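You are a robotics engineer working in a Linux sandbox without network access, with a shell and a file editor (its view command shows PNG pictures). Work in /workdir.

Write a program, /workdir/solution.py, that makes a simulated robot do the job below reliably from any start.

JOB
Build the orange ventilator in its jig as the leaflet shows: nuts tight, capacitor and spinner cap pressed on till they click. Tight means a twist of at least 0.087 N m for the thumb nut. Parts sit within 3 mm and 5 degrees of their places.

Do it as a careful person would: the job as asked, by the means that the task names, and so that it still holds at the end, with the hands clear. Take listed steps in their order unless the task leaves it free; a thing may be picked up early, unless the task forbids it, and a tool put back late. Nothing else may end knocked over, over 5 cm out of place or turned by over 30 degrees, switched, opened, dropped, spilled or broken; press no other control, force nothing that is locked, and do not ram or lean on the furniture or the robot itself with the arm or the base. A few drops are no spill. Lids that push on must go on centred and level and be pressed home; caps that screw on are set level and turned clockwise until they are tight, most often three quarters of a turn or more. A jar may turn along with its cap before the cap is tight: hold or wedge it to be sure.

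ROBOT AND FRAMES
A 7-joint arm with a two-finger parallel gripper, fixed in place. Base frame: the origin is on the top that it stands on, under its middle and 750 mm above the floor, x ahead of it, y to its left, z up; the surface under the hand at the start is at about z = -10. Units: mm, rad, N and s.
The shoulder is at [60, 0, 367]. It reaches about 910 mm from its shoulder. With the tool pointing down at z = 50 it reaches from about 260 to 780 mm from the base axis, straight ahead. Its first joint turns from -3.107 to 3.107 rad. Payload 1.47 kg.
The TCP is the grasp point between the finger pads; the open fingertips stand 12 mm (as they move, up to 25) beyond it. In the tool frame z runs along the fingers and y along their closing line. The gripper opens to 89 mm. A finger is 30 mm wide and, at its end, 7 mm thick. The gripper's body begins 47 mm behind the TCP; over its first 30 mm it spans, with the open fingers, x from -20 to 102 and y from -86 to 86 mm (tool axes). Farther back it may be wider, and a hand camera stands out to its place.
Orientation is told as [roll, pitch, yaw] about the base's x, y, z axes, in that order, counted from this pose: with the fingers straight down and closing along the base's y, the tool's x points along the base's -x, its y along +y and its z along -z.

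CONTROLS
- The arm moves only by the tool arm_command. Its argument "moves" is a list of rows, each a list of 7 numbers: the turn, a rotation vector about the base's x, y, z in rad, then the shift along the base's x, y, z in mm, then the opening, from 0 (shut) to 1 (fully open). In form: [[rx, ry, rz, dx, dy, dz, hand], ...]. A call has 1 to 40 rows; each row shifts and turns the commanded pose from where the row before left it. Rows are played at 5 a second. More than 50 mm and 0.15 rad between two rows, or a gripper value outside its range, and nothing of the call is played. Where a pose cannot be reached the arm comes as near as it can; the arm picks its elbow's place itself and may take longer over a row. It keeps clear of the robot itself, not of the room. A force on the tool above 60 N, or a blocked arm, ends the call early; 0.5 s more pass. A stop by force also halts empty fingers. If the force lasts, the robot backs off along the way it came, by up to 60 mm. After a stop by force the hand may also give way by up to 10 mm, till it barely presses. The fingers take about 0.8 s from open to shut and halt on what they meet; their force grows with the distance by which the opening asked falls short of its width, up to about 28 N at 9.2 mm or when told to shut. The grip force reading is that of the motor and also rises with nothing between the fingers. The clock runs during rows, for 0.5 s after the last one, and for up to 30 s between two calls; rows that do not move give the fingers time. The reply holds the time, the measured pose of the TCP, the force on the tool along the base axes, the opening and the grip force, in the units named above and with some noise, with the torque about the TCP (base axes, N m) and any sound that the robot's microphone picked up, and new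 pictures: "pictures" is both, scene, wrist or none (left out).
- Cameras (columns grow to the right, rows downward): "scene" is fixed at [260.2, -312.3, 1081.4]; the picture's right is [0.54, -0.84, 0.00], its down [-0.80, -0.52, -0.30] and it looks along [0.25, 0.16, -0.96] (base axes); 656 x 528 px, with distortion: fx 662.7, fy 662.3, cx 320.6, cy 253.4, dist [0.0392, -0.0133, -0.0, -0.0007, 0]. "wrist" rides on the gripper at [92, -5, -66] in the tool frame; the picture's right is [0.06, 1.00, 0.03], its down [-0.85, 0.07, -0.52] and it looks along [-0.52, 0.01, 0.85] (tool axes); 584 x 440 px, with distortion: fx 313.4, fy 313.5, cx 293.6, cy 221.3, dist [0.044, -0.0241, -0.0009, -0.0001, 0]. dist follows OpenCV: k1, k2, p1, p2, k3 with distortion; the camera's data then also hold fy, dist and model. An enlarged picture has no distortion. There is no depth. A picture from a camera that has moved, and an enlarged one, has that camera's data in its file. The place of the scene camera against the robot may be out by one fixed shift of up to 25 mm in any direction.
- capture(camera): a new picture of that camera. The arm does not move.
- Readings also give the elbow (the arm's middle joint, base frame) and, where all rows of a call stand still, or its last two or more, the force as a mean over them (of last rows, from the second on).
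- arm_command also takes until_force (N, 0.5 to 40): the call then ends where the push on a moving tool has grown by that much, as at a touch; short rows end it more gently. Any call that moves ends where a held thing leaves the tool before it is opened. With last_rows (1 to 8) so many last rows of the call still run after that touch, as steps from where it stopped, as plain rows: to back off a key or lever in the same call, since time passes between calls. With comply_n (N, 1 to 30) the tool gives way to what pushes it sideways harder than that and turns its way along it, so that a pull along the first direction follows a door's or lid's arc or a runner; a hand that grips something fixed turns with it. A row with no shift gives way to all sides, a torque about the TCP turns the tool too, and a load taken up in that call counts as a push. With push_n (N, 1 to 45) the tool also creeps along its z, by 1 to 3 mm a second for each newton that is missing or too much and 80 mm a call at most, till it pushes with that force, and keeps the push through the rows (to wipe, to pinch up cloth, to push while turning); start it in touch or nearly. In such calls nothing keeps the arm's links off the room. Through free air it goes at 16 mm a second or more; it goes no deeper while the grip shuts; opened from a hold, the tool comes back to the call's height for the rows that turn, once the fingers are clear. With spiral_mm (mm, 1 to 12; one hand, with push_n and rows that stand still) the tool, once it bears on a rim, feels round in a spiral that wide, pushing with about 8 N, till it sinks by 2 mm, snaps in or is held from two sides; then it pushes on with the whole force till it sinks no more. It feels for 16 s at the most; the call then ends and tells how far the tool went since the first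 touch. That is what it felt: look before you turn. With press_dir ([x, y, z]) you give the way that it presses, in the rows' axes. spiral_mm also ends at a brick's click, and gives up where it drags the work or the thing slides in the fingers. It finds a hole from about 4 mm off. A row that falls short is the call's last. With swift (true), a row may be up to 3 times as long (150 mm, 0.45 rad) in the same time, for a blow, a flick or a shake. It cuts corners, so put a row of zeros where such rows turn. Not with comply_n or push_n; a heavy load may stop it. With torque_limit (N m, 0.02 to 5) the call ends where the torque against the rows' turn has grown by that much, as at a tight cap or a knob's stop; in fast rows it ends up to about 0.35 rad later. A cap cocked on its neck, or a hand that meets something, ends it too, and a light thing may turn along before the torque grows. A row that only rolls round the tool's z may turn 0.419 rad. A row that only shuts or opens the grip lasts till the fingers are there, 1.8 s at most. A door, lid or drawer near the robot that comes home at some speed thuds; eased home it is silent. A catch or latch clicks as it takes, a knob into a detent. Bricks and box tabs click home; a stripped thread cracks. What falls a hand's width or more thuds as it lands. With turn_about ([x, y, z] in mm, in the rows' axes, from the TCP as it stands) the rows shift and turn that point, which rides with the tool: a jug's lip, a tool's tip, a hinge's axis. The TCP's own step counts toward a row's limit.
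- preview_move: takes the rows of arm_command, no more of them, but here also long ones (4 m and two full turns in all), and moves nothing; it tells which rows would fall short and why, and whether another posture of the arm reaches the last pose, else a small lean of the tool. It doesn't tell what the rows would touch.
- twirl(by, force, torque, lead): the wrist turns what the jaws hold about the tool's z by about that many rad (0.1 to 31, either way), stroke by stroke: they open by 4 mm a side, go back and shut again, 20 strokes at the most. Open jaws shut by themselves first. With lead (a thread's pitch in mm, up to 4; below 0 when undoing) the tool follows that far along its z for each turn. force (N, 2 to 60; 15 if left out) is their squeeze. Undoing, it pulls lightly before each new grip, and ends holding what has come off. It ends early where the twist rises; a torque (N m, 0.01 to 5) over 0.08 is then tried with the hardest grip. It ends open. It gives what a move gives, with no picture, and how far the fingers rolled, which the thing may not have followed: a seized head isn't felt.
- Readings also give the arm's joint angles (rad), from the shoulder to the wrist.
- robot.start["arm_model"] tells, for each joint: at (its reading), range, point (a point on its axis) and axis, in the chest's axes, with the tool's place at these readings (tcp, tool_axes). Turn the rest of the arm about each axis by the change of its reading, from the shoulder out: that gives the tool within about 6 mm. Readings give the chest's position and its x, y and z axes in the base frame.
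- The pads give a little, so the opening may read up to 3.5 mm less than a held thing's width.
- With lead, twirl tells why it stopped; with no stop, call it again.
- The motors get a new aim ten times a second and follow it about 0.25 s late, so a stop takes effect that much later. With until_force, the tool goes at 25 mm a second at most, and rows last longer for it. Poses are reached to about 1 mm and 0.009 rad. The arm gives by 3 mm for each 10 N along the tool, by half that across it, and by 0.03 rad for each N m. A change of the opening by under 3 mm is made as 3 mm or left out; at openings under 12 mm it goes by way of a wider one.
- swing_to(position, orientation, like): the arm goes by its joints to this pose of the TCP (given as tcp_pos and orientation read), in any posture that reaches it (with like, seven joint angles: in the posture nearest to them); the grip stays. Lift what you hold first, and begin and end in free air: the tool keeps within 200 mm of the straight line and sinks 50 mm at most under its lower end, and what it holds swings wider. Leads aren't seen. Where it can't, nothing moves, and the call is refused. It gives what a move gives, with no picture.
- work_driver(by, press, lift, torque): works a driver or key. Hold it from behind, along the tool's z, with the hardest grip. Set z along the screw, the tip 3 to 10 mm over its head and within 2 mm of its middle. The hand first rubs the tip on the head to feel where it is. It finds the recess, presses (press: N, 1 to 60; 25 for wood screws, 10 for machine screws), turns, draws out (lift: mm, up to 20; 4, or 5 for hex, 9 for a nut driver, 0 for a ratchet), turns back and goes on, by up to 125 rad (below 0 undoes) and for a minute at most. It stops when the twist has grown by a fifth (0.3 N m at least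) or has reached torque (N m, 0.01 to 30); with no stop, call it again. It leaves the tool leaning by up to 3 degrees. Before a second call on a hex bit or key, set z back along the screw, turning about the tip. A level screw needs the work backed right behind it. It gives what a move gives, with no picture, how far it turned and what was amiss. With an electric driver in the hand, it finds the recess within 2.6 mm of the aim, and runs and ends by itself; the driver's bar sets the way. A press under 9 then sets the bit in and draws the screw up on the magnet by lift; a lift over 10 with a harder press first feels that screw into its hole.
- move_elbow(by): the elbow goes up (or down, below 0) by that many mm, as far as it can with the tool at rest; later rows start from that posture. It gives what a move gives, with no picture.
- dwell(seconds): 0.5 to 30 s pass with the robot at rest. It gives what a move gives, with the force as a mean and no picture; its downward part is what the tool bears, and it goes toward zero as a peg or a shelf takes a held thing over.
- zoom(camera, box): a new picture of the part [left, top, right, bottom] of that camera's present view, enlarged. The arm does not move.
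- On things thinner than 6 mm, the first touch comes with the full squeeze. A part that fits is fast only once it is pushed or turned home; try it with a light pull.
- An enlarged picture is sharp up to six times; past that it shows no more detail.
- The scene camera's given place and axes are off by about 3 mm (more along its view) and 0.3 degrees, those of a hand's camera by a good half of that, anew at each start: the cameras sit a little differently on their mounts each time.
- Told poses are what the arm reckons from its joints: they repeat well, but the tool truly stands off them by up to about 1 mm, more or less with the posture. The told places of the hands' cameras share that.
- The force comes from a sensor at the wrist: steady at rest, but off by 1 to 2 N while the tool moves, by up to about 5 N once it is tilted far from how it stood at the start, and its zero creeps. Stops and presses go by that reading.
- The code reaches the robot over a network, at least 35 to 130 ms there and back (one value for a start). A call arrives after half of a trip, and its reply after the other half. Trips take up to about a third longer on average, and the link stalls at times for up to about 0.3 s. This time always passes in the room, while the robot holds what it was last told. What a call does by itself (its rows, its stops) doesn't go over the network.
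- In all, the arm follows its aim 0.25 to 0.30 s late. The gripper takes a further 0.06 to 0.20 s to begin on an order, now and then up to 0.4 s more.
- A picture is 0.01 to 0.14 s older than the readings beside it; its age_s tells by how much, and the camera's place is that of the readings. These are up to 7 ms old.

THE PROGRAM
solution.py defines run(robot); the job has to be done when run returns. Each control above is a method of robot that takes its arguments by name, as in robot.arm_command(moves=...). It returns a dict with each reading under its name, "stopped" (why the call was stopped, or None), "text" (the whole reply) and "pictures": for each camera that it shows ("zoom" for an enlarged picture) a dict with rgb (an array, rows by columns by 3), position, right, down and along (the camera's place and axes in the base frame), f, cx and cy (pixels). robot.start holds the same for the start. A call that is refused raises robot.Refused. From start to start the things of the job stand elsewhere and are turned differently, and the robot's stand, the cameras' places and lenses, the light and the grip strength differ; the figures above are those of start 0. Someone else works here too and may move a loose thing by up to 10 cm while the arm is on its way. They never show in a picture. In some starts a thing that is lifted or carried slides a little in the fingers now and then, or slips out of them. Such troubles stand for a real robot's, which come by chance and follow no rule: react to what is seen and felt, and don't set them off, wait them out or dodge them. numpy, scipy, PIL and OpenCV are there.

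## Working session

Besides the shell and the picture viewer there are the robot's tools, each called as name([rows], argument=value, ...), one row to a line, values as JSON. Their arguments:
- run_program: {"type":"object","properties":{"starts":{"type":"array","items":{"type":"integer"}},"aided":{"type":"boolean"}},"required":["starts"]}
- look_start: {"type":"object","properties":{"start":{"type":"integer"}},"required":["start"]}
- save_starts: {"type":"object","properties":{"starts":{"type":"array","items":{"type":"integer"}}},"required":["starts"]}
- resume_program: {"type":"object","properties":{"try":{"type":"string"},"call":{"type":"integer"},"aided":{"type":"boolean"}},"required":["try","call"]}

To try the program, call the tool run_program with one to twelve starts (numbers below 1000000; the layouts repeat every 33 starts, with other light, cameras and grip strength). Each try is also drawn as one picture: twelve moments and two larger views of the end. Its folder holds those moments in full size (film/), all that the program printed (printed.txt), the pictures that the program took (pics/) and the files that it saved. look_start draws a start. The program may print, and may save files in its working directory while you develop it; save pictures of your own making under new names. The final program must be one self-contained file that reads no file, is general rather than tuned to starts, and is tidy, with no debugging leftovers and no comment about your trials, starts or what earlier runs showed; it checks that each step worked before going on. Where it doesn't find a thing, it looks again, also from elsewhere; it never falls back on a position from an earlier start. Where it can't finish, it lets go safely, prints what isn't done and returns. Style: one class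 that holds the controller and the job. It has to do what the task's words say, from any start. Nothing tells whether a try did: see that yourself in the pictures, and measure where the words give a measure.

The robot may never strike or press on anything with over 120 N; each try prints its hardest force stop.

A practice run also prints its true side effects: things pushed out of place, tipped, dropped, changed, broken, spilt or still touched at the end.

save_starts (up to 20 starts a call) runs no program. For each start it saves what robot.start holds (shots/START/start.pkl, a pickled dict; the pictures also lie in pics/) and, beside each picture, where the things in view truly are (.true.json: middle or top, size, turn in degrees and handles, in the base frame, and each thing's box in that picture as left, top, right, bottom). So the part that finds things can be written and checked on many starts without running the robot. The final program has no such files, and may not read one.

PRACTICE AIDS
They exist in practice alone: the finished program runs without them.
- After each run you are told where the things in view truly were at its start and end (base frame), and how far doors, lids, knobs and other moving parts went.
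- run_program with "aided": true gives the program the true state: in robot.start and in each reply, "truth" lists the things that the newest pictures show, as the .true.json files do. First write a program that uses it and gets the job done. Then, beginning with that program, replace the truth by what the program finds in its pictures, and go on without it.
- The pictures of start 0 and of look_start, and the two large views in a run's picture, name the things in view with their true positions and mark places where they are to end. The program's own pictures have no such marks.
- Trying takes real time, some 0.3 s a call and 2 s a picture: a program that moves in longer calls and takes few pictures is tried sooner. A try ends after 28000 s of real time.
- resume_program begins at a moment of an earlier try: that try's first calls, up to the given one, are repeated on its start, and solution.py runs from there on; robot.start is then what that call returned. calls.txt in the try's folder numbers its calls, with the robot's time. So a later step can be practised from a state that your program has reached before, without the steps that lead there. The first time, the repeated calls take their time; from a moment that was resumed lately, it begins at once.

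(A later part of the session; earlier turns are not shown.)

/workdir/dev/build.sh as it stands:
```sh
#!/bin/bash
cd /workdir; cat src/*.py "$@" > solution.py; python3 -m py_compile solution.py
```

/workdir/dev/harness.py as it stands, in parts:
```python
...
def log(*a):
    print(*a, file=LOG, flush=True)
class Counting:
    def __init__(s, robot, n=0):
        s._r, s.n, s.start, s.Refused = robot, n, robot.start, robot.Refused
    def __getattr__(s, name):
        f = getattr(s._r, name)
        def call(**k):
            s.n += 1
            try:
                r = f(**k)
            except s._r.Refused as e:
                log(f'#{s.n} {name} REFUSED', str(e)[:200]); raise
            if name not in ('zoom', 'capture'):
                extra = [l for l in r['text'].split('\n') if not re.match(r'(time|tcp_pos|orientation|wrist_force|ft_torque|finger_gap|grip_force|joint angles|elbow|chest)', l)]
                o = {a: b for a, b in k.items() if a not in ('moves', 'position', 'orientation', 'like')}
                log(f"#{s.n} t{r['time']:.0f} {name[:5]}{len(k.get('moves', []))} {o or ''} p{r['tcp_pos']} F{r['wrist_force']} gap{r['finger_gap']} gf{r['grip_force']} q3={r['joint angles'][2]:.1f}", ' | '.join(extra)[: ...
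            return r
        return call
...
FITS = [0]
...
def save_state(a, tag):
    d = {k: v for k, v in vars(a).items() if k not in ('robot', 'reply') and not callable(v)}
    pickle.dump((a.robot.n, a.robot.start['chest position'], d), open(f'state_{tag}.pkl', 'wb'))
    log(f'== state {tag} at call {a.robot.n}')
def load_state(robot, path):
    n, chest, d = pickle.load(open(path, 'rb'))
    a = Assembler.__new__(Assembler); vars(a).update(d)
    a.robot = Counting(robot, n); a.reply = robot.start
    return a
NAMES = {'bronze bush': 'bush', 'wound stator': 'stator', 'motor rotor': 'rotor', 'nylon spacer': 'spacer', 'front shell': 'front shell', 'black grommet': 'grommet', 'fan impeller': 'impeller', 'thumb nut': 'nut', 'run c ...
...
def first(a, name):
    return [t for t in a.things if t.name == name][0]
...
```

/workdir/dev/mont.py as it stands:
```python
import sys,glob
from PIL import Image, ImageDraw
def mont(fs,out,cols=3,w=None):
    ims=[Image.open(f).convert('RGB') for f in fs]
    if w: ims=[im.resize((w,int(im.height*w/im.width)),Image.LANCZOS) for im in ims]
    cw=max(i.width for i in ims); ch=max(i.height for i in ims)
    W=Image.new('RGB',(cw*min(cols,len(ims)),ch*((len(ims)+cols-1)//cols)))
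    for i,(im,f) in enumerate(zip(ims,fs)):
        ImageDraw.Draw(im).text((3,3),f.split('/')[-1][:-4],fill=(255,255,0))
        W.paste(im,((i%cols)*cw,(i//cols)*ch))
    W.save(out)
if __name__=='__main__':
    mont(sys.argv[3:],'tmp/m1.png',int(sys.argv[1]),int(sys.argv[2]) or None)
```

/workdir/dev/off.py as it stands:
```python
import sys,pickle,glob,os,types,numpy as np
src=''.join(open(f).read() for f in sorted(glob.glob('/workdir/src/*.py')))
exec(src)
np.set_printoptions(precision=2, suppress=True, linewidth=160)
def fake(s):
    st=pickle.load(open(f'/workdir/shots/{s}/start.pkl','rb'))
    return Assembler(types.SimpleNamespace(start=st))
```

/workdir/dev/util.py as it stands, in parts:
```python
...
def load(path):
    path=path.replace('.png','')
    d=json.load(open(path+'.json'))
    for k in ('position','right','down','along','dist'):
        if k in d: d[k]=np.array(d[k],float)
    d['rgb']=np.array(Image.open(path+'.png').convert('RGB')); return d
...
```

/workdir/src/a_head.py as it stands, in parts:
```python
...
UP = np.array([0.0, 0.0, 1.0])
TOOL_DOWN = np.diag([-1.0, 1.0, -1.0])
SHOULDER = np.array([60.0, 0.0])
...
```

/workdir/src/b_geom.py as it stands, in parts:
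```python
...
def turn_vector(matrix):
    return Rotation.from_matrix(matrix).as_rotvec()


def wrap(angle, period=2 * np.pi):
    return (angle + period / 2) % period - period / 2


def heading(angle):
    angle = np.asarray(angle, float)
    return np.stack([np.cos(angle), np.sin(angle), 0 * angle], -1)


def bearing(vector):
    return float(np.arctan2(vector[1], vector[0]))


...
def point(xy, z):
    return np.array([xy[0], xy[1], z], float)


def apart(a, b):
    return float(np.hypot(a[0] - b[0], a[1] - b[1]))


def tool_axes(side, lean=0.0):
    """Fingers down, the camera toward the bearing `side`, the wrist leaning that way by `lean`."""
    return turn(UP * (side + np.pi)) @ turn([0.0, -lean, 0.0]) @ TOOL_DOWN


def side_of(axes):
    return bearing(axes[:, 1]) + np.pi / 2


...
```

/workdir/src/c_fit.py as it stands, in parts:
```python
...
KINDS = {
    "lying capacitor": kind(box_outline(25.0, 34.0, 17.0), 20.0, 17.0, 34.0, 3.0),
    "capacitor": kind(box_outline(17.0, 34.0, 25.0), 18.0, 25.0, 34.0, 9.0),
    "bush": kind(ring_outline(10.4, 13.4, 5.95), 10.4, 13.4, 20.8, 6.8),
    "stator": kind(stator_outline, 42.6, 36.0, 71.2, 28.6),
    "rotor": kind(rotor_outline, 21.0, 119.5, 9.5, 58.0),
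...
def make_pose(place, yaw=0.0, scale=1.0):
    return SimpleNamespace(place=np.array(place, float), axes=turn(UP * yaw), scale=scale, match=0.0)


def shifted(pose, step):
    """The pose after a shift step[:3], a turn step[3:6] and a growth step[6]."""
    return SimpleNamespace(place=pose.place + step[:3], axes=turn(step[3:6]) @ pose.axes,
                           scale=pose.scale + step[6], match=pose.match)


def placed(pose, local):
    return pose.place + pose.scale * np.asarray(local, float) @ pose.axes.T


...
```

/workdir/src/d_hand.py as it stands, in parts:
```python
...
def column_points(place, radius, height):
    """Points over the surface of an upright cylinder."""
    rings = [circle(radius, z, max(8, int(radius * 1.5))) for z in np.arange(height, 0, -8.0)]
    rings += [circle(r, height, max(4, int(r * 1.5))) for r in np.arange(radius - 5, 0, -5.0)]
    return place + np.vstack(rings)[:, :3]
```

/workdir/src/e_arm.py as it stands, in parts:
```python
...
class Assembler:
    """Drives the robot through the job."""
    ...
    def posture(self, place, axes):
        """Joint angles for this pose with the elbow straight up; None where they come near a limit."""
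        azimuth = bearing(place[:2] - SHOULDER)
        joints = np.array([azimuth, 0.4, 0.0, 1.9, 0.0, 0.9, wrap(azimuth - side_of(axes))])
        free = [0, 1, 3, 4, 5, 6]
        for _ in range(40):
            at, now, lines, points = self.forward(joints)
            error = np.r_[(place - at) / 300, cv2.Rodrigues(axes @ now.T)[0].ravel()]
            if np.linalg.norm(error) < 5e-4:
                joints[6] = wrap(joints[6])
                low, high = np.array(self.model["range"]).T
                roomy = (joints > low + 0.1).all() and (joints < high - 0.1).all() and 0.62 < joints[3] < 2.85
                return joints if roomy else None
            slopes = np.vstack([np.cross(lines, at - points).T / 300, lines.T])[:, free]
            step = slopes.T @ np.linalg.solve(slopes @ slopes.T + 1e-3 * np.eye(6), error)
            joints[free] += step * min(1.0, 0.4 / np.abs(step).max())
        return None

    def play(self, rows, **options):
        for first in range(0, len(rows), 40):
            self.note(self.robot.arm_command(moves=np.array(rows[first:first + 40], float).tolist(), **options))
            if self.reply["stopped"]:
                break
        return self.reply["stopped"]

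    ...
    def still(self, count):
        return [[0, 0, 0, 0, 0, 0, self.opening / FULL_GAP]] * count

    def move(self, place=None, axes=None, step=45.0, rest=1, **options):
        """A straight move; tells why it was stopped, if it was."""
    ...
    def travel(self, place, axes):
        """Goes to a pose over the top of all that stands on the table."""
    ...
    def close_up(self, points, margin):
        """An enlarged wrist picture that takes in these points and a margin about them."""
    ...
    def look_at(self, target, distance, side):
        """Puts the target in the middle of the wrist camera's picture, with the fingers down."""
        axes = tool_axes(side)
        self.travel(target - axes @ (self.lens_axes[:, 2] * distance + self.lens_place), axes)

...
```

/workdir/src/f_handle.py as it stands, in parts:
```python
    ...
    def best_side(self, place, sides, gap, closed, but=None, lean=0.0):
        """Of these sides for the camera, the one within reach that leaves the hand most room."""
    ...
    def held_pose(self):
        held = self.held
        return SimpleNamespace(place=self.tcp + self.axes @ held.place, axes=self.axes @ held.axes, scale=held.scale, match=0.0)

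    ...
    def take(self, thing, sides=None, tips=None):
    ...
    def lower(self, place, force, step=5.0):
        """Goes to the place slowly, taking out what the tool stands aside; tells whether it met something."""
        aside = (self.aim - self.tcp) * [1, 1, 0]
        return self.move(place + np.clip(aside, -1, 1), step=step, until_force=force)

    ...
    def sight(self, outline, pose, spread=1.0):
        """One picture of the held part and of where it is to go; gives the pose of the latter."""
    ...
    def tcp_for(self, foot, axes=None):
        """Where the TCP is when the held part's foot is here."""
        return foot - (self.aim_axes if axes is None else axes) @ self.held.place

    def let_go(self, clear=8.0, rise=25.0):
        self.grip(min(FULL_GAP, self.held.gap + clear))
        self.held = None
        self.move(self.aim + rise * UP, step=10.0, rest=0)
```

```bash
cd /workdir && sed -i 's/roomy = (joints > low + 0.1).all() and (joints < high - 0.1).all() and 0.62 < joints\[3\] < 2.85/roomy = (joints > low + 0.05).all() and (joints < high - 0.05).all() and joints[3] > 0.55/' src/e_arm.py && python3 - <<'E'
exec(open('/workdir/dev/off.py').read())
a=fake(3)
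for r in (130,150,170,200,220,250,720,740):
    print(r,[ (lambda q: None if q is None else q[[1,3,5]].round(2).tolist())(a.posture(point(SHOULDER,z)+r*heading(.7),tool_axes(.7))) for z in (25,110,260)])
import json
R=[]
for s in range(20):
    for t in json.load(open(f'/workdir/shots/{s}/pics/000_scene.true.json'))['things']:
        r=apart(t['centre'],SHOULDER)
        if r<235 or r>705: R.append((round(r),s,t['name'],round(np.degrees(bearing(np.array(t['centre'][:2])-SHOULDER)))))
print(sorted(R))
E
```

```text
130 [None, None, [-1.52, 3.11, 1.55]]
150 [None, None, [-1.36, 3.08, 1.43]]
170 [None, None, [-1.22, 3.04, 1.32]]
200 [[0.37, 3.08, -0.31], None, [-1.02, 2.98, 1.18]]
220 [[0.36, 3.03, -0.25], None, [-0.9, 2.93, 1.11]]
250 [[0.36, 2.94, -0.16], [-0.16, 3.02, 0.28], [-0.74, 2.86, 1.02]]
720 [None, [1.28, 0.64, 1.22], None]
740 [None, None, None]
[(118, 7, 'black grommet', -26), (167, 3, 'thumb nut', -11), (168, 5, 'motor rotor', 16), (173, 11, 'thumb nut', -76), (178, 11, 'run capacitor', -24), (185, 16, 'wound stator', -16), (193, 7, 'thumb nut', -26), (200, 12, 'motor rotor', -39), (205, 9, 'motor rotor', 10), (206, 6, 'wound stator', -3), (215, 1, 'bronze bush', -34), (217, 10, 'thumb nut', -12), (223, 5, 'run capacitor', -23), (226, 8, 'thumb nut', 14), (228, 16, 'bronze bush', 20), (231, 18, 'thumb nut', -45), (233, 4, 'wound stator', -36), (233, 14, 'nylon spacer', 49), (234, 0, 'bronze bush', 1), (709, 9, 'fan impeller', -23), (711, 0, 'nylon spacer', -34), (715, 15, 'black grommet', 39), (715, 15, 'front shell', 25), (716, 14, 'thumb nut', 6), (725, 9, 'thumb nut', -37), (735, 15, 'thumb nut', 36), (737, 2, 'thumb nut', -25), (739, 0, 'black grommet', -26), (742, 8, 'fan impeller', 21), (744, 0, 'thumb nut', -38), (749, 13, 'fan impeller', -25), (752,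 7, 'bronze bush', -36), (752, 8, 'black grommet', 3), (753, 14, 'fan impeller', 25), (754, 6, 'thumb nut', -32), (754, 13, 'run capacitor', -42), (758, 6, 'thumb nut', -44), (758, 18, 'black grommet', -84), (759, 10, 'black grommet', 19), (770, 5, 'black grommet', -24), (772, 12, 'thumb nut', -27), (774, 19, 'fan impeller', 21), (818, 14, 'thumb nut', 9)]
```

```bash
cd /workdir && python3 - <<'E'
s=open('dev/harness.py').read()
s=s.replace("|elbow|chest)'","|elbow|chest|joints allow|mean force)'")
s+='''
def put(a, local, entry, home, sides, outline, ref, force=6.0, above=25):
    k = KINDS[a.held.name]; target = placed(a.jig, point(local, 0))
    side = a.best_side(a.tcp_for(target + home * UP), sides, a.gap + 8, a.gap)
    axes = tool_axes(side)
    a.travel(a.tcp_for(target + (entry + above) * UP, axes), axes)
    seen = a.sight(outline, ref)
    target = target + (seen.place - ref.place)
    a.move(a.tcp_for(target + (entry + 4) * UP), step=10, rest=2)
    log('  aside', a.held_pose().place - target)
    a.lower(a.tcp_for(target + (home - 4) * UP), force, step=2.5)
    log('  ==> foot at', a.held_pose().place - target, 'in kit units', (a.held_pose().place[2] - a.table) / a.scale)
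def peek(a, z=60, side=2):
    a.opening = 89; a.look_at(a.jig.place + z * UP, 230, bearing(a.jig.place[:2] - SHOULDER) + side); v = a.close_up(a.jig.place + z * UP, 75)
    FITS[0] += 1; cv2.imwrite(f'fit{FITS[0]:03d}.jpg', v.rgb[..., ::-1]); return v
'''
open('dev/harness.py','w').write(s)
E
cat > dev/t1.py <<'E'
@guarded
def run(robot):
    a = load_state(robot, '/workdir/runs/009_start3/state_bush.pkl'); j = a.jig; yaw = bearing(j.axes[:, 0])
    quarters = yaw + np.arange(4) * np.pi / 2
    a.take(first(a, 'stator'))
    put(a, (0, 0), 38, 22, quarters, jig_outline, j)
    a.let_go(); peek(a); save_state(a, 'stator')
    a.take(first(a, 'rotor'))
    put(a, (0, 0), 62, 20, quarters, jig_outline, j)
    a.let_go(rise=70); peek(a); save_state(a, 'rotor')
E
dev/build.sh dev/harness.py dev/t1.py
```

```text
(no output)
```

resume_program(try="009_start3", call=46)

```text
start 3: the program ran to its end; ended at 139 s after 45 calls; force stops 0; side effects: none; picture: runs/010_start3/film.png
truly, at the start (base frame, mm): bronze bush middle [428.0, -226.0, 3.0], turned -41.0 degrees; bronze bush middle [594.0, -240.0, 3.0], turned 41.0 degrees; wound stator middle [261.0, 201.0, 14.0], turned 70.0 degrees; motor rotor middle [359.0, -5.0, 56.0], turned 95.0 degrees; nylon spacer middle [571.0, -341.0, 2.0], turned -157.0 degrees; front shell middle [475.0, 61.0, 20.0], turned 42.0 degrees; black grommet middle [277.0, -147.0, 1.0], turned 93.0 degrees; black grommet middle [643.0, -243.0, 1.0], turned -59.0 degrees; black grommet middle [632.0, -325.0, 1.0], turned 20.0 degrees; black grommet middle [519.0, -240.0, 1.0], turned 29.0 degrees; fan impeller middle [732.0, -184.0, 7.0], turned -49.0 degrees; thumb nut middle [432.0, -307.0, 3.0], turned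 157.0 degrees; thumb nut middle [380.0, -162.0, 3.0], turned -173.0 degrees; thumb nut middle [224.0, -32.0, 3.0], turned 177.0 degrees; thumb nut middle [546.0, -417.0, 3.0], turned -92.0 degrees; run capacitor middle [335.0, -214.0, 5.0], turned -6.0 degrees
truly, at the end (base frame, mm): bronze bush middle [594.0, -240.0, 3.0], turned 41.0 degrees; wound stator middle [526.0, -104.0, 43.0], turned -16.0 degrees; motor rotor middle [525.0, -104.0, 79.0], turned 55.0 degrees; nylon spacer middle [571.0, -341.0, 2.0], turned -157.0 degrees; front shell middle [475.0, 61.0, 20.0], turned 42.0 degrees; black grommet middle [277.0, -147.0, 1.0], turned 93.0 degrees; black grommet middle [643.0, -243.0, 1.0], turned -59.0 degrees; black grommet middle [632.0, -325.0, 1.0], turned 20.0 degrees; black grommet middle [519.0, -240.0, 1.0], turned 29.0 degrees; fan impeller middle [732.0, -184.0, 7.0], turned -49.0 degrees; thumb nut middle [432.0, -307.0, 3.0], turned 157.0 degrees; thumb nut middle [380.0, -162.0, 3.0], turned -173.0 degrees; thumb nut middle [224.0, -32.0, 3.0], turned 177.0 degrees; thumb nut middle [546.0, -417.0, 3.0], turned -92.0 degrees; run capacitor middle [335.0, -214.0, 5.0], turned -6.0 degrees; spinner cap middle [516.0, -290.0, 8.0], turned 126.0 degrees
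```

```bash
cd /workdir && cat runs/010_start3/log.txt | cut -c1-200 | grep -v "^#.*arm_c[0-9]*  p.*F\[-\?0\.[0-9], -\?0\.[0-9], -\?0\.[0-9]\] gap88" ; python3 dev/mont.py 5 340 runs/010_start3/fit*.jpg
```

```text
  fit1 measure match 0.76 at [261.46 201.32  -3.86] moved [0.08 0.31 0.  ] turn [0. 0. 0.] scale 0.989
#51 t75 arm_c3  p[261.4, 202.1, 53.9] F[0.0, 0.1, 0.0] gap84.7 gf0.0 q3=0.1 
#52 t76 arm_c3 {'until_force': 4.0} p[260.6, 201.1, 42.9] F[0.0, 0.1, -0.2] gap84.7 gf0.1 q3=-0.0 
#53 t78 arm_c1  p[260.6, 201.0, 42.8] F[-1.3, 0.3, 1.7] gap72.1 gf28.1 q3=-0.0 
  fit2 take match 0.48 at [261.17 201.34  -3.86] moved [-0.28  0.02  0.  ] turn [ 0.  0. -0.] scale 0.994
#55 t80 arm_c2  p[261.1, 202.0, 58.4] F[0.0, 0.0, -6.6] gap72.1 gf27.7 q3=0.1 
#56 t82 arm_c5  p[260.5, 201.0, 255.0] F[-0.1, -0.1, -6.7] gap72.1 gf27.9 q3=0.3 
#57 t85 arm_c11  p[524.5, -103.5, 255.4] F[-0.2, 0.3, -6.7] gap72.1 gf28.2 q3=-0.1 
#58 t87 arm_c5  p[524.9, -104.2, 106.0] F[0.0, 0.1, -6.8] gap72.1 gf27.9 q3=-0.1 
  fit3 sight match 0.46 at [ 525.16 -104.23   59.19] moved [-0.32  0.57 -0.16] turn [0.99 1.14 0.  ] scale 0.994
  fit4 sight match 0.42 at [ 525.36 -104.1    -3.86] moved [-0.36  0.76  0.  ] turn [0. 0. 0.] scale 1.001
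#61 t89 arm_c5  p[525.4, -103.5, 85.4] F[-0.1, 0.1, -6.6] gap72.1 gf28.4 q3=-0.1 
  aside [ 0.3   0.56 42.45]
#62 t91 arm_c10 {'until_force': 6.0} p[524.7, -104.1, 71.3] F[0.2, 0.2, -6.2] gap72.1 gf27.7 q3=-0.1 stopped in row 8: the force on the tool changed by as much as was asked; the commanded pose now lie
  ==> foot at [-0.4  -0.04 28.35] in kit units 28.315740341638037
#63 t92 arm_c1  p[525.1, -104.2, 71.3] F[0.0, 0.1, -0.1] gap80.1 gf0.0 q3=-0.1 
#64 t93 arm_c3  p[525.6, -104.4, 96.3] F[0.0, 0.0, -0.2] gap80.1 gf0.1 q3=-0.1 
== state stator at call 68
  fit6 measure match 0.82 at [358.49  -5.64  -3.86] moved [-0.17  0.1   0.  ] turn [0. 0. 0.] scale 0.997
#73 t108 arm_c3  p[359.3, -4.9, 148.3] F[0.0, 0.2, -0.2] gap24.1 gf0.1 q3=0.3 
#74 t112 arm_c14 {'until_force': 4.0} p[357.9, -6.0, 78.4] F[-0.1, 0.1, 0.0] gap24.1 gf0.1 q3=0.2 
#75 t113 arm_c1  p[357.9, -5.9, 78.4] F[0.1, 0.3, 0.1] gap9.4 gf27.9 q3=0.2 
  fit7 take match 0.60 at [358.91  -5.75  -3.86] moved [ 0.42 -0.11  0.  ] turn [0. 0. 0.] scale 0.994
#77 t114 arm_c2  p[357.4, -5.3, 93.1] F[0.2, 0.1, -3.8] gap9.4 gf28.0 q3=0.3 
#78 t116 arm_c4  p[357.5, -5.6, 255.5] F[0.0, 0.1, -3.8] gap9.4 gf27.7 q3=0.3 
#79 t118 arm_c6  p[524.9, -103.3, 256.2] F[0.0, 0.2, -3.8] gap9.4 gf27.6 q3=0.3 
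#80 t120 arm_c3  p[526.0, -103.9, 164.9] F[0.0, 0.4, -3.7] gap9.4 gf27.9 q3=0.2 
  fit8 sight match 0.55 at [ 527.   -104.5    82.84] moved [-0.02 -0.24  0.2 ] turn [0.01 0.02 0.  ] scale 0.994
  fit9 sight match 0.59 at [ 525.32 -104.42   -3.86] moved [-0.4   0.43  0.  ] turn [0. 0. 0.] scale 1.001
#83 t122 arm_c5  p[524.6, -103.6, 143.8] F[0.2, 0.1, -3.6] gap9.4 gf27.7 q3=0.2 
  aside [ 0.22  0.16 65.6 ]
#84 t127 arm_c21 {'until_force': 6.0} p[525.2, -103.3, 101.1] F[-0.2, 0.1, -2.4] gap9.4 gf28.1 q3=0.2 stopped in row 21: the force on the tool changed by as much as was asked; the commanded pose now l
  ==> foot at [ 0.82  0.46 22.9 ] in kit units 22.875809334150222
#85 t129 arm_c1  p[525.2, -103.3, 101.0] F[-0.1, 0.1, -0.1] gap16.8 gf0.0 q3=0.2 
#86 t131 arm_c7  p[525.1, -103.1, 171.3] F[0.2, 0.0, -0.2] gap16.8 gf0.1 q3=0.3 
#89 t137 swing0  p[529.1, -81.4, 256.2] F[0.1, 0.2, -0.2] gap88.5 gf0.1 q3=0.0 
== state rotor at call 91
```

View /workdir/tmp/m1.png

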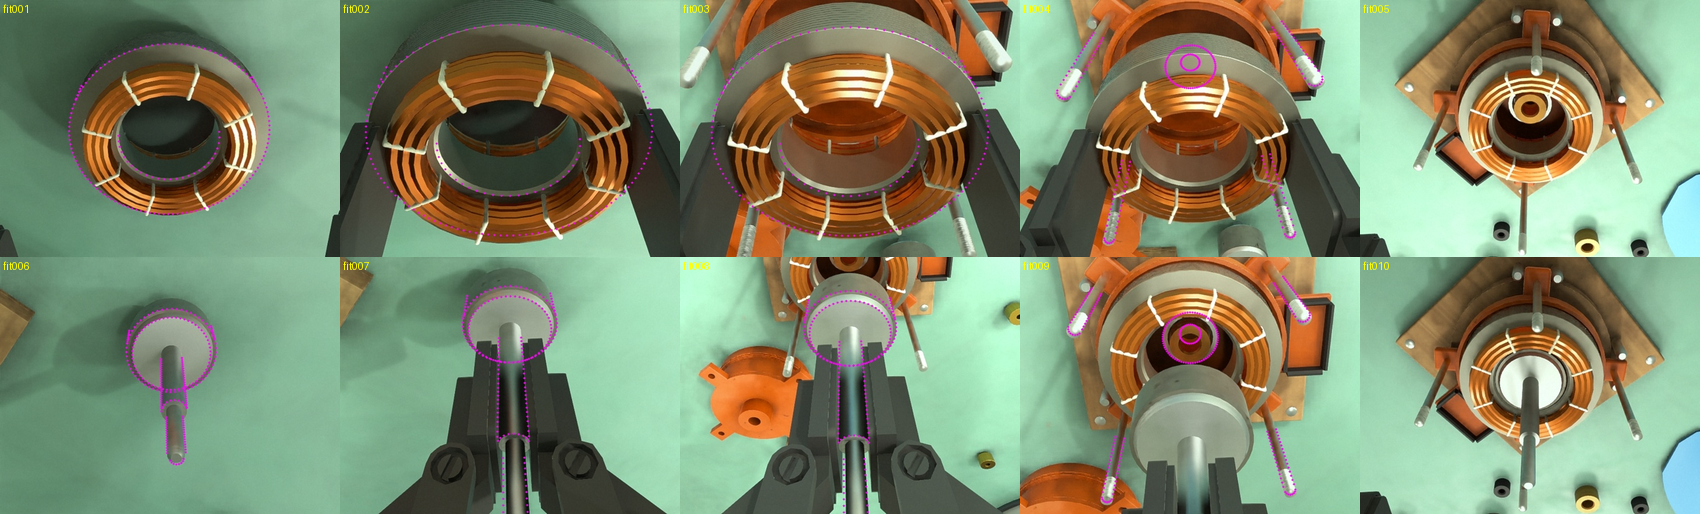

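View /workdir/runs/010_start3/film.png

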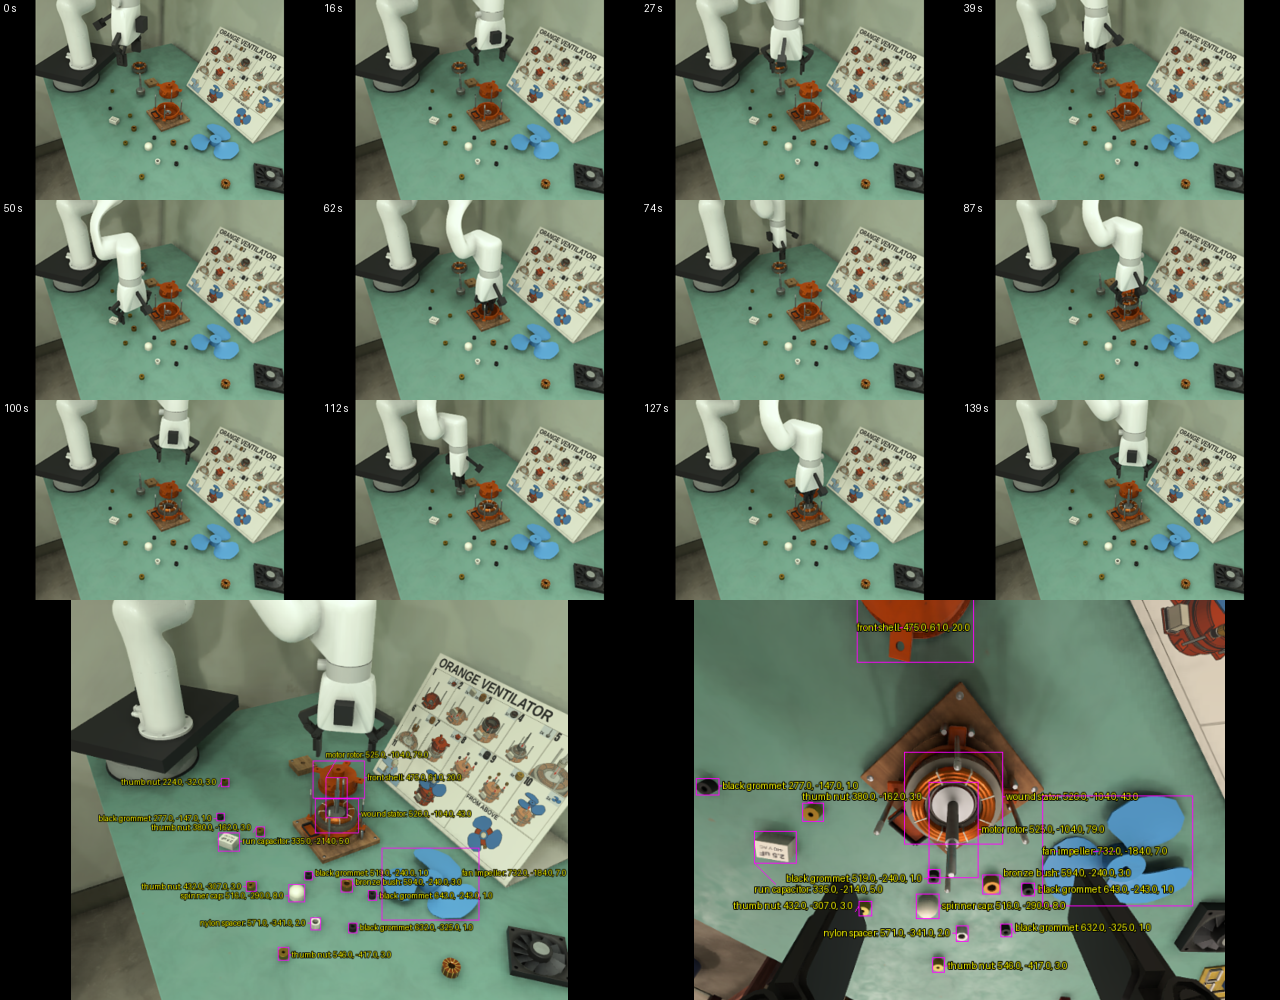

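```bash
cd /workdir && cat > dev/t1.py <<'E'
@guarded
def run(robot):
    a = load_state(robot, '/workdir/runs/010_start3/state_rotor.pkl'); j = a.jig; yaw = bearing(j.axes[:, 0])
    quarters = yaw + np.arange(4) * np.pi / 2
    rot = shifted(j, np.array([0, 0, 23., 0, 0, 0, 0]))
    a.built.append(column_points(j.place, 5, 143))
    a.take(first(a, 'spacer'))
    put(a, (0, 0), 142.5, 57.4, quarters, shaft_outline, rot, 4, above=12)
    a.move(a.aim + 2 * UP)
    a.let_go(rise=70); peek(a); save_state(a, 'spacer')
    a.take(first(a, 'bush'))
    put(a, (0, 0), 142.5, 69, quarters, shaft_outline, rot, 4, above=12)
    a.let_go(rise=70); peek(a); save_state(a, 'bush2')
    t = first(a, 'front shell')
    t.pose = make_pose(t.pose.place, np.radians(42 + 45), a.scale)
    a.take(t, sides=np.radians(42) + np.arange(4) * np.pi / 2)
    save_state(a, 'shellheld')
    log('shell yaw in hand', np.degrees(wrap(bearing(a.held_pose().axes[:, 0]) - side_of(a.axes), np.pi / 2)))
    off = wrap(side_of(a.axes) - bearing(a.held_pose().axes[:, 0]), np.pi / 2)
    put(a, (0, 0), 142.5 - 30, 52, quarters + np.pi / 4 + off, jig_outline, j, 8, above=40)
    a.let_go(rise=60); peek(a, 80); save_state(a, 'shell')
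E
dev/build.sh dev/harness.py dev/t1.py
cat > dev/lg.sh <<'E'
#!/bin/bash
# log without the plain free-air moves
grep -vE "^#[0-9]+ t[0-9]+ (arm_c[0-9]+|swing0)  p\[[^]]*\] F\[-?0\.[0-9], -?0\.[0-9], -?[0-9]\.[0-9]\] gap[0-9.]+ gf[0-9.-]+ q3=[-0-9.]+ $" $1/log.txt | sed -e 's/the force on the tool changed by as much as was asked.*lies[^|]*/F/' | cut -c1-${2:-220}
E
chmod +x dev/lg.sh
```

```text
(no output)
```

resume_program(try="010_start3", call=91)

```text
start 3: the program ran to its end; ended at 245 s after 68 calls; force stops 0; side effects: none; picture: runs/011_start3/film.png
truly, at the start (base frame, mm): bronze bush middle [428.0, -226.0, 3.0], turned -41.0 degrees; bronze bush middle [594.0, -240.0, 3.0], turned 41.0 degrees; wound stator middle [261.0, 201.0, 14.0], turned 70.0 degrees; motor rotor middle [359.0, -5.0, 56.0], turned 95.0 degrees; nylon spacer middle [571.0, -341.0, 2.0], turned -157.0 degrees; front shell middle [475.0, 61.0, 20.0], turned 42.0 degrees; black grommet middle [277.0, -147.0, 1.0], turned 93.0 degrees; black grommet middle [643.0, -243.0, 1.0], turned -59.0 degrees; black grommet middle [632.0, -325.0, 1.0], turned 20.0 degrees; black grommet middle [519.0, -240.0, 1.0], turned 29.0 degrees; fan impeller middle [732.0, -184.0, 7.0], turned -49.0 degrees; thumb nut middle [432.0, -307.0, 3.0], turned 157.0 degrees; thumb nut middle [380.0, -162.0, 3.0], turned -173.0 degrees; thumb nut middle [224.0, -32.0, 3.0], turned 177.0 degrees; thumb nut middle [546.0, -417.0, 3.0], turned -92.0 degrees; run capacitor middle [335.0, -214.0, 5.0], turned -6.0 degrees
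truly, at the end (base frame, mm): wound stator middle [526.0, -104.0, 43.0], turned -16.0 degrees; motor rotor middle [527.0, -103.0, 79.0], turned 55.0 degrees; front shell middle [528.0, -102.0, 97.0], turned 49.0 degrees; black grommet middle [277.0, -147.0, 1.0], turned 93.0 degrees; black grommet middle [643.0, -243.0, 1.0], turned -59.0 degrees; black grommet middle [632.0, -325.0, 1.0], turned 20.0 degrees; black grommet middle [519.0, -240.0, 1.0], turned 29.0 degrees; fan impeller middle [732.0, -184.0, 7.0], turned -49.0 degrees; thumb nut middle [432.0, -307.0, 3.0], turned 157.0 degrees; thumb nut middle [380.0, -162.0, 3.0], turned -173.0 degrees; thumb nut middle [224.0, -32.0, 3.0], turned 177.0 degrees; thumb nut middle [546.0, -417.0, 3.0], turned -92.0 degrees; run capacitor middle [335.0, -214.0, 5.0], turned -6.0 degrees; spinner cap middle [516.0, -290.0, 8.0], turned 126.0 degrees; rear shell middle [519.0, -112.0, 54.0], turned -41.0 degrees; leaflet middle [763.0, 81.0, 132.0], turned -40.0 degrees
```

```bash
cd /workdir && dev/lg.sh runs/011_start3; python3 dev/mont.py 5 340 runs/011_start3/fit*.jpg
```

```text
  fit1 measure match 0.87 at [ 571.43 -341.31   -3.86] moved [-0.05  0.01  0.  ] turn [ 0.  0. -0.] scale 0.997
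#98 t149 arm_c3 {'until_force': 4.0} p[572.3, -341.8, 26.2] F[-0.1, 0.2, 0.0] gap31.1 gf0.0 q3=-0.0 
  fit2 take match 0.52 at [ 571.48 -341.91   -3.86] moved [ 0.05 -0.6   0.  ] turn [0. 0. 0.] scale 0.986
  fit3 sight match 0.57 at [ 525.44 -104.1   149.69] moved [ 0.02  0.37 -0.65] turn [-0.56 -0.65 -0.  ] scale 0.986
  fit4 sight match 0.61 at [ 525.71 -104.01   19.14] moved [-0.02  0.84  0.  ] turn [0. 0. 0.] scale 1.001
  aside [  0.48  -0.33 147.05]
#108 t165 arm_c38 {'until_force': 4} p[527.4, -104.8, 92.4] F[-0.3, 0.3, 0.3] gap16.8 gf28.7 q3=0.1 stopped in row 35: F
  ==> foot at [ 1.14 -0.29 64.85] in kit units 64.77924312125361
== state spacer at call 115
  fit6 measure match 0.83 at [ 594.47 -240.     -3.86] moved [-0.18  0.12  0.  ] turn [0. 0. 0.] scale 0.981
#121 t186 arm_c3 {'until_force': 4.0} p[594.5, -240.0, 28.2] F[0.1, 0.4, -0.1] gap34.3 gf0.1 q3=-0.1 
  fit7 take match 0.74 at [ 594.83 -240.39   -3.86] moved [ 0.36 -0.39  0.  ] turn [0. 0. 0.] scale 0.970
  fit8 sight match 0.68 at [ 526.19 -104.1   149.99] moved [-0.39  0.12 -0.35] turn [0.09 0.1  0.  ] scale 0.970
  fit9 sight match 0.58 at [ 525.63 -104.12   19.14] moved [-0.09  0.74  0.  ] turn [0. 0. 0.] scale 1.001
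  aside [  0.86   0.61 146.25]
#131 t200 arm_c33 {'until_force': 4} p[527.0, -103.8, 97.7] F[-0.9, 0.1, 0.6] gap20.3 gf27.6 q3=-0.1 stopped in row 33: F
  ==> foot at [ 1.34  0.14 69.25] in kit units 69.17135495436567
== state bush2 at call 137
  fit11 measure match 0.87 at [475.01  61.12  -3.86] moved [0.01 0.13 0.  ] turn [ 0.   0.  -0.4] scale 0.994
#143 t221 arm_c4 {'until_force': 4.0} p[476.7, 62.0, 56.0] F[0.0, 0.5, 0.0] gap42.7 gf0.0 q3=0.1 
  fit12 take match 0.61 at [476.3   62.21  -3.86] moved [1.29 1.09 0.  ] turn [ 0.    0.   -0.07] scale 0.990
== state shellheld at call 146
shell yaw in hand 44.64230362250134
  fit13 sight match 0.61 at [ 527.93 -103.44  148.44] moved [-0.12  0.05 -0.1 ] turn [ 0.13  0.15 -0.  ] scale 0.990
  fit14 sight match 0.43 at [ 525.59 -104.09   -3.86] moved [-0.13  0.76  0.  ] turn [0. 0. 0.] scale 1.001
  aside [  1.74   1.25 116.8 ]
#153 t236 arm_c28 {'until_force': 8} p[528.3, -102.1, 132.8] F[-0.7, 0.3, 0.4] gap28.3 gf27.8 q3=0.0 stopped in row 20: F
  ==> foot at [ 2.33  2.17 76.9 ] in kit units 76.8146248864214
== state shell at call 159
```

View /workdir/tmp/m1.png

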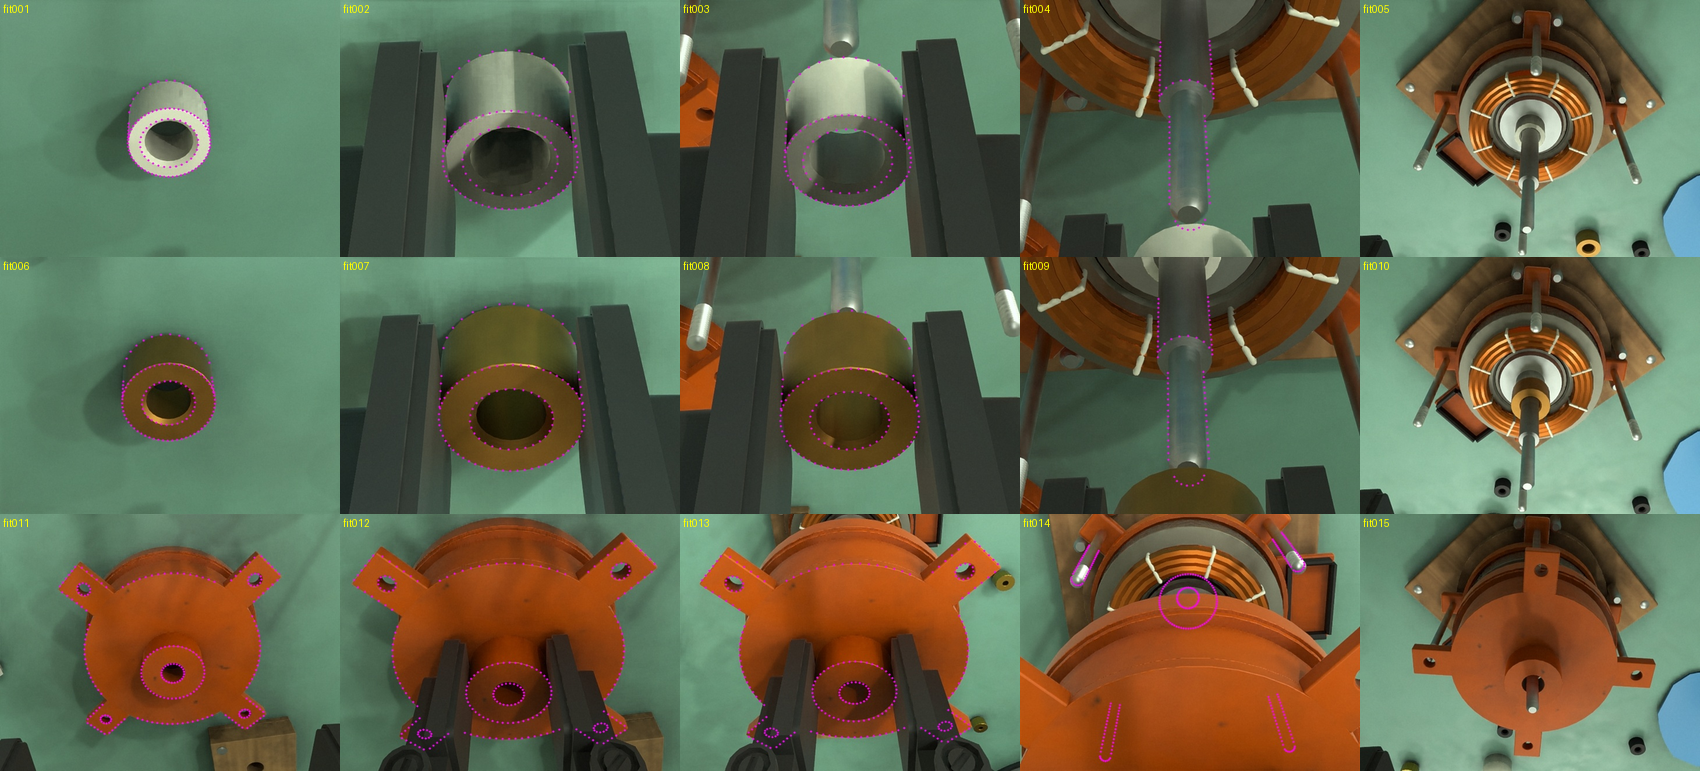

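```bash
cd /workdir && sed -n 1,200p runs/011_start3/log.txt | grep "^#" | sed -n '8,20p;44,62p' | cut -c1-330
```

```text
#101 t152 arm_c2  p[571.8, -341.2, 41.7] F[-0.1, 0.2, -0.2] gap16.8 gf28.2 q3=-0.0 
#102 t153 arm_c5  p[570.8, -340.7, 255.5] F[-0.2, 0.6, -0.8] gap16.8 gf27.9 q3=-0.0 
#103 t155 arm_c6  p[526.4, -105.0, 256.1] F[0.1, 0.2, -0.1] gap16.8 gf27.7 q3=0.0 
#104 t156 arm_c3  p[526.0, -104.6, 181.1] F[0.1, 0.3, -0.1] gap16.8 gf28.0 q3=0.0 
#107 t158 arm_c3  p[526.7, -104.8, 174.6] F[0.0, 0.3, -0.2] gap16.8 gf27.4 q3=0.0 
#108 t165 arm_c38 {'until_force': 4} p[527.4, -104.8, 92.4] F[-0.3, 0.3, 0.3] gap16.8 gf28.7 q3=0.1 stopped in row 35: the force on the tool changed by as much as was asked; the commanded pose now lies on the row's line, as far along as the tool got
#109 t166 arm_c2  p[526.5, -104.9, 94.2] F[0.5, 0.6, -0.4] gap16.8 gf27.7 q3=0.1 
#110 t167 arm_c1  p[526.5, -104.9, 94.1] F[0.0, 0.3, -0.3] gap24.8 gf0.2 q3=0.1 
#111 t169 arm_c7  p[526.3, -104.9, 164.7] F[-0.1, 0.2, -0.4] gap24.8 gf0.1 q3=0.1 
#112 t170 arm_c2  p[526.2, -104.8, 255.8] F[0.2, 0.3, -0.1] gap88.9 gf0.1 q3=0.1 
#113 t174 arm_c18  p[530.0, -81.0, 256.1] F[0.1, 0.2, -0.2] gap88.9 gf0.1 q3=0.2 
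#114 t176 arm_c3  p[530.7, -81.2, 187.9] F[-0.1, 0.4, -0.2] gap88.9 gf0.0 q3=0.2 
#116 t177 arm_c2  p[530.3, -81.2, 256.0] F[-0.2, 0.6, -0.1] gap88.9 gf0.1 q3=0.2 
#147 t225 arm_c4  p[476.1, 61.8, 256.1] F[0.5, 0.3, -1.7] gap28.3 gf28.0 q3=0.2 
#148 t227 arm_c5  p[527.8, -102.8, 256.1] F[0.0, 0.4, -1.3] gap28.3 gf27.5 q3=-0.0 
#149 t229 arm_c2  p[528.4, -103.7, 208.2] F[-0.1, 0.2, -1.2] gap28.3 gf27.5 q3=-0.0 
#152 t231 arm_c6  p[527.8, -103.1, 172.7] F[0.0, 0.2, -1.2] gap28.3 gf28.2 q3=-0.0 
#153 t236 arm_c28 {'until_force': 8} p[528.3, -102.1, 132.8] F[-0.7, 0.3, 0.4] gap28.3 gf27.8 q3=0.0 stopped in row 20: the force on the tool changed by as much as was asked; the commanded pose now lies on the row's line, as far along as the tool got
#154 t236 arm_c1  p[528.4, -102.1, 132.8] F[0.0, 0.4, -0.2] gap36.0 gf0.0 q3=0.0 
#155 t238 arm_c6  p[528.0, -102.5, 192.6] F[0.0, 0.4, -0.1] gap36.0 gf0.1 q3=0.0 
#156 t240 arm_c2  p[528.0, -102.9, 256.0] F[0.1, 0.4, -0.3] gap88.9 gf0.0 q3=0.0 
#157 t244 arm_c18  p[532.0, -78.9, 255.7] F[0.0, 0.2, -0.3] gap88.9 gf0.1 q3=0.2 
#158 t245 arm_c2  p[531.3, -79.0, 208.2] F[0.0, 0.2, -0.2] gap88.9 gf0.1 q3=0.2 
```

```bash
cd /workdir && python3 - <<'E'
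s=open('dev/harness.py').read()
s=s.replace("""p{r['tcp_pos']} F""","""p{r['tcp_pos']}{err(r)} F""")
s=s.replace("class Counting:","""CUR = []
_note = Assembler.note
def note(self, reply):
    CUR[:] = [self]; return _note(self, reply)
Assembler.note = note
def err(r):
    if not CUR: return ''
    a = CUR[0]; ax = Rotation.from_euler('xyz', r['orientation']).as_matrix() @ TOOL_DOWN
    return f" e{(r['tcp_pos'] - a.aim).round(1).tolist()} r{(turn_vector(ax @ a.aim_axes.T) * 1e3).round().astype(int).tolist()}".replace(', ', ',')
class Counting:""")
s=s.replace("a.reply = robot.start\n","a.reply = robot.start; CUR[:] = [a]\n")
open('dev/harness.py','w').write(s)
E
sed -i 's/p\\\[\[^\]\]\*\\\] F/p.* F/' dev/lg.sh; cat dev/lg.sh
cat > dev/t1.py <<'E'
@guarded
def run(robot):
    a = load_state(robot, '/workdir/runs/011_start3/state_shellheld.pkl'); j = a.jig; yaw = bearing(j.axes[:, 0])
    log(robot.start['text'])
    ax = tool_axes(yaw)
    a.travel(j.place + 260 * UP, ax)
    for i in range(3): a.play(a.still(2))
    for d in ([0,0,-20],[0,0,-5],[0,0,-5],[1,0,-3],[0,1,-3],[-1,0,0],[0,-1,0],[.4,0,0],[.4,0,0],[.4,0,0],[0,0,10],[0,0,-10]):
        log(d); a.move(a.aim + d)
    for d in ([0,0,-10],[0,0,-10],[0,0,30],[0,0,-30]):
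        log(d); a.move(a.aim + d, step=2.5, until_force=5)
    for k in (1,2,3,0):
        a.travel(j.place + 260 * UP, tool_axes(yaw+k*np.pi/2)); a.move(a.aim-10*UP)
E
dev/build.sh dev/harness.py dev/t1.py
```

```text
#!/bin/bash
# log without the plain free-air moves
grep -vE "^#[0-9]+ t[0-9]+ (arm_c[0-9]+|swing0)  p.* F\[-?0\.[0-9], -?0\.[0-9], -?[0-9]\.[0-9]\] gap[0-9.]+ gf[0-9.-]+ q3=[-0-9.]+ $" $1/log.txt | sed -e 's/the force on the tool changed by as much as was asked.*lies[^|]*/F/' | cut -c1-${2:-220}
```

resume_program(try="011_start3", call=146)

```text
start 3: the program ran to its end; ended at 282 s after 38 calls; force stops 0; side effects: wm front is still touched; picture: runs/012_start3/film.png
truly, at the start (base frame, mm): bronze bush middle [428.0, -226.0, 3.0], turned -41.0 degrees; bronze bush middle [594.0, -240.0, 3.0], turned 41.0 degrees; wound stator middle [261.0, 201.0, 14.0], turned 70.0 degrees; motor rotor middle [359.0, -5.0, 56.0], turned 95.0 degrees; nylon spacer middle [571.0, -341.0, 2.0], turned -157.0 degrees; front shell middle [475.0, 61.0, 20.0], turned 42.0 degrees; black grommet middle [277.0, -147.0, 1.0], turned 93.0 degrees; black grommet middle [643.0, -243.0, 1.0], turned -59.0 degrees; black grommet middle [632.0, -325.0, 1.0], turned 20.0 degrees; black grommet middle [519.0, -240.0, 1.0], turned 29.0 degrees; fan impeller middle [732.0, -184.0, 7.0], turned -49.0 degrees; thumb nut middle [432.0, -307.0, 3.0], turned 157.0 degrees; thumb nut middle [380.0, -162.0, 3.0], turned -173.0 degrees; thumb nut middle [224.0, -32.0, 3.0], turned 177.0 degrees; thumb nut middle [546.0, -417.0, 3.0], turned -92.0 degrees; run capacitor middle [335.0, -214.0, 5.0], turned -6.0 degrees
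truly, at the end (base frame, mm): bronze bush middle [526.0, -103.0, 72.0], turned 31.0 degrees; wound stator middle [526.0, -104.0, 43.0], turned -16.0 degrees; motor rotor middle [526.0, -104.0, 79.0], turned 55.0 degrees; nylon spacer middle [525.0, -103.0, 60.0], turned -159.0 degrees; front shell middle [528.0, -103.0, 210.0], turned -41.0 degrees; black grommet middle [277.0, -147.0, 1.0], turned 93.0 degrees; black grommet middle [643.0, -243.0, 1.0], turned -59.0 degrees; black grommet middle [632.0, -325.0, 1.0], turned 20.0 degrees; black grommet middle [519.0, -240.0, 1.0], turned 29.0 degrees; fan impeller middle [732.0, -184.0, 7.0], turned -49.0 degrees; thumb nut middle [432.0, -307.0, 3.0], turned 157.0 degrees; thumb nut middle [380.0, -162.0, 3.0], turned -173.0 degrees; thumb nut middle [224.0, -32.0, 3.0], turned 177.0 degrees; thumb nut middle [546.0, -417.0, 3.0], turned -92.0 degrees; run capacitor middle [335.0, -214.0, 5.0], turned -6.0 degrees; spinner cap middle [516.0, -290.0, 8.0], turned 126.0 degrees
```

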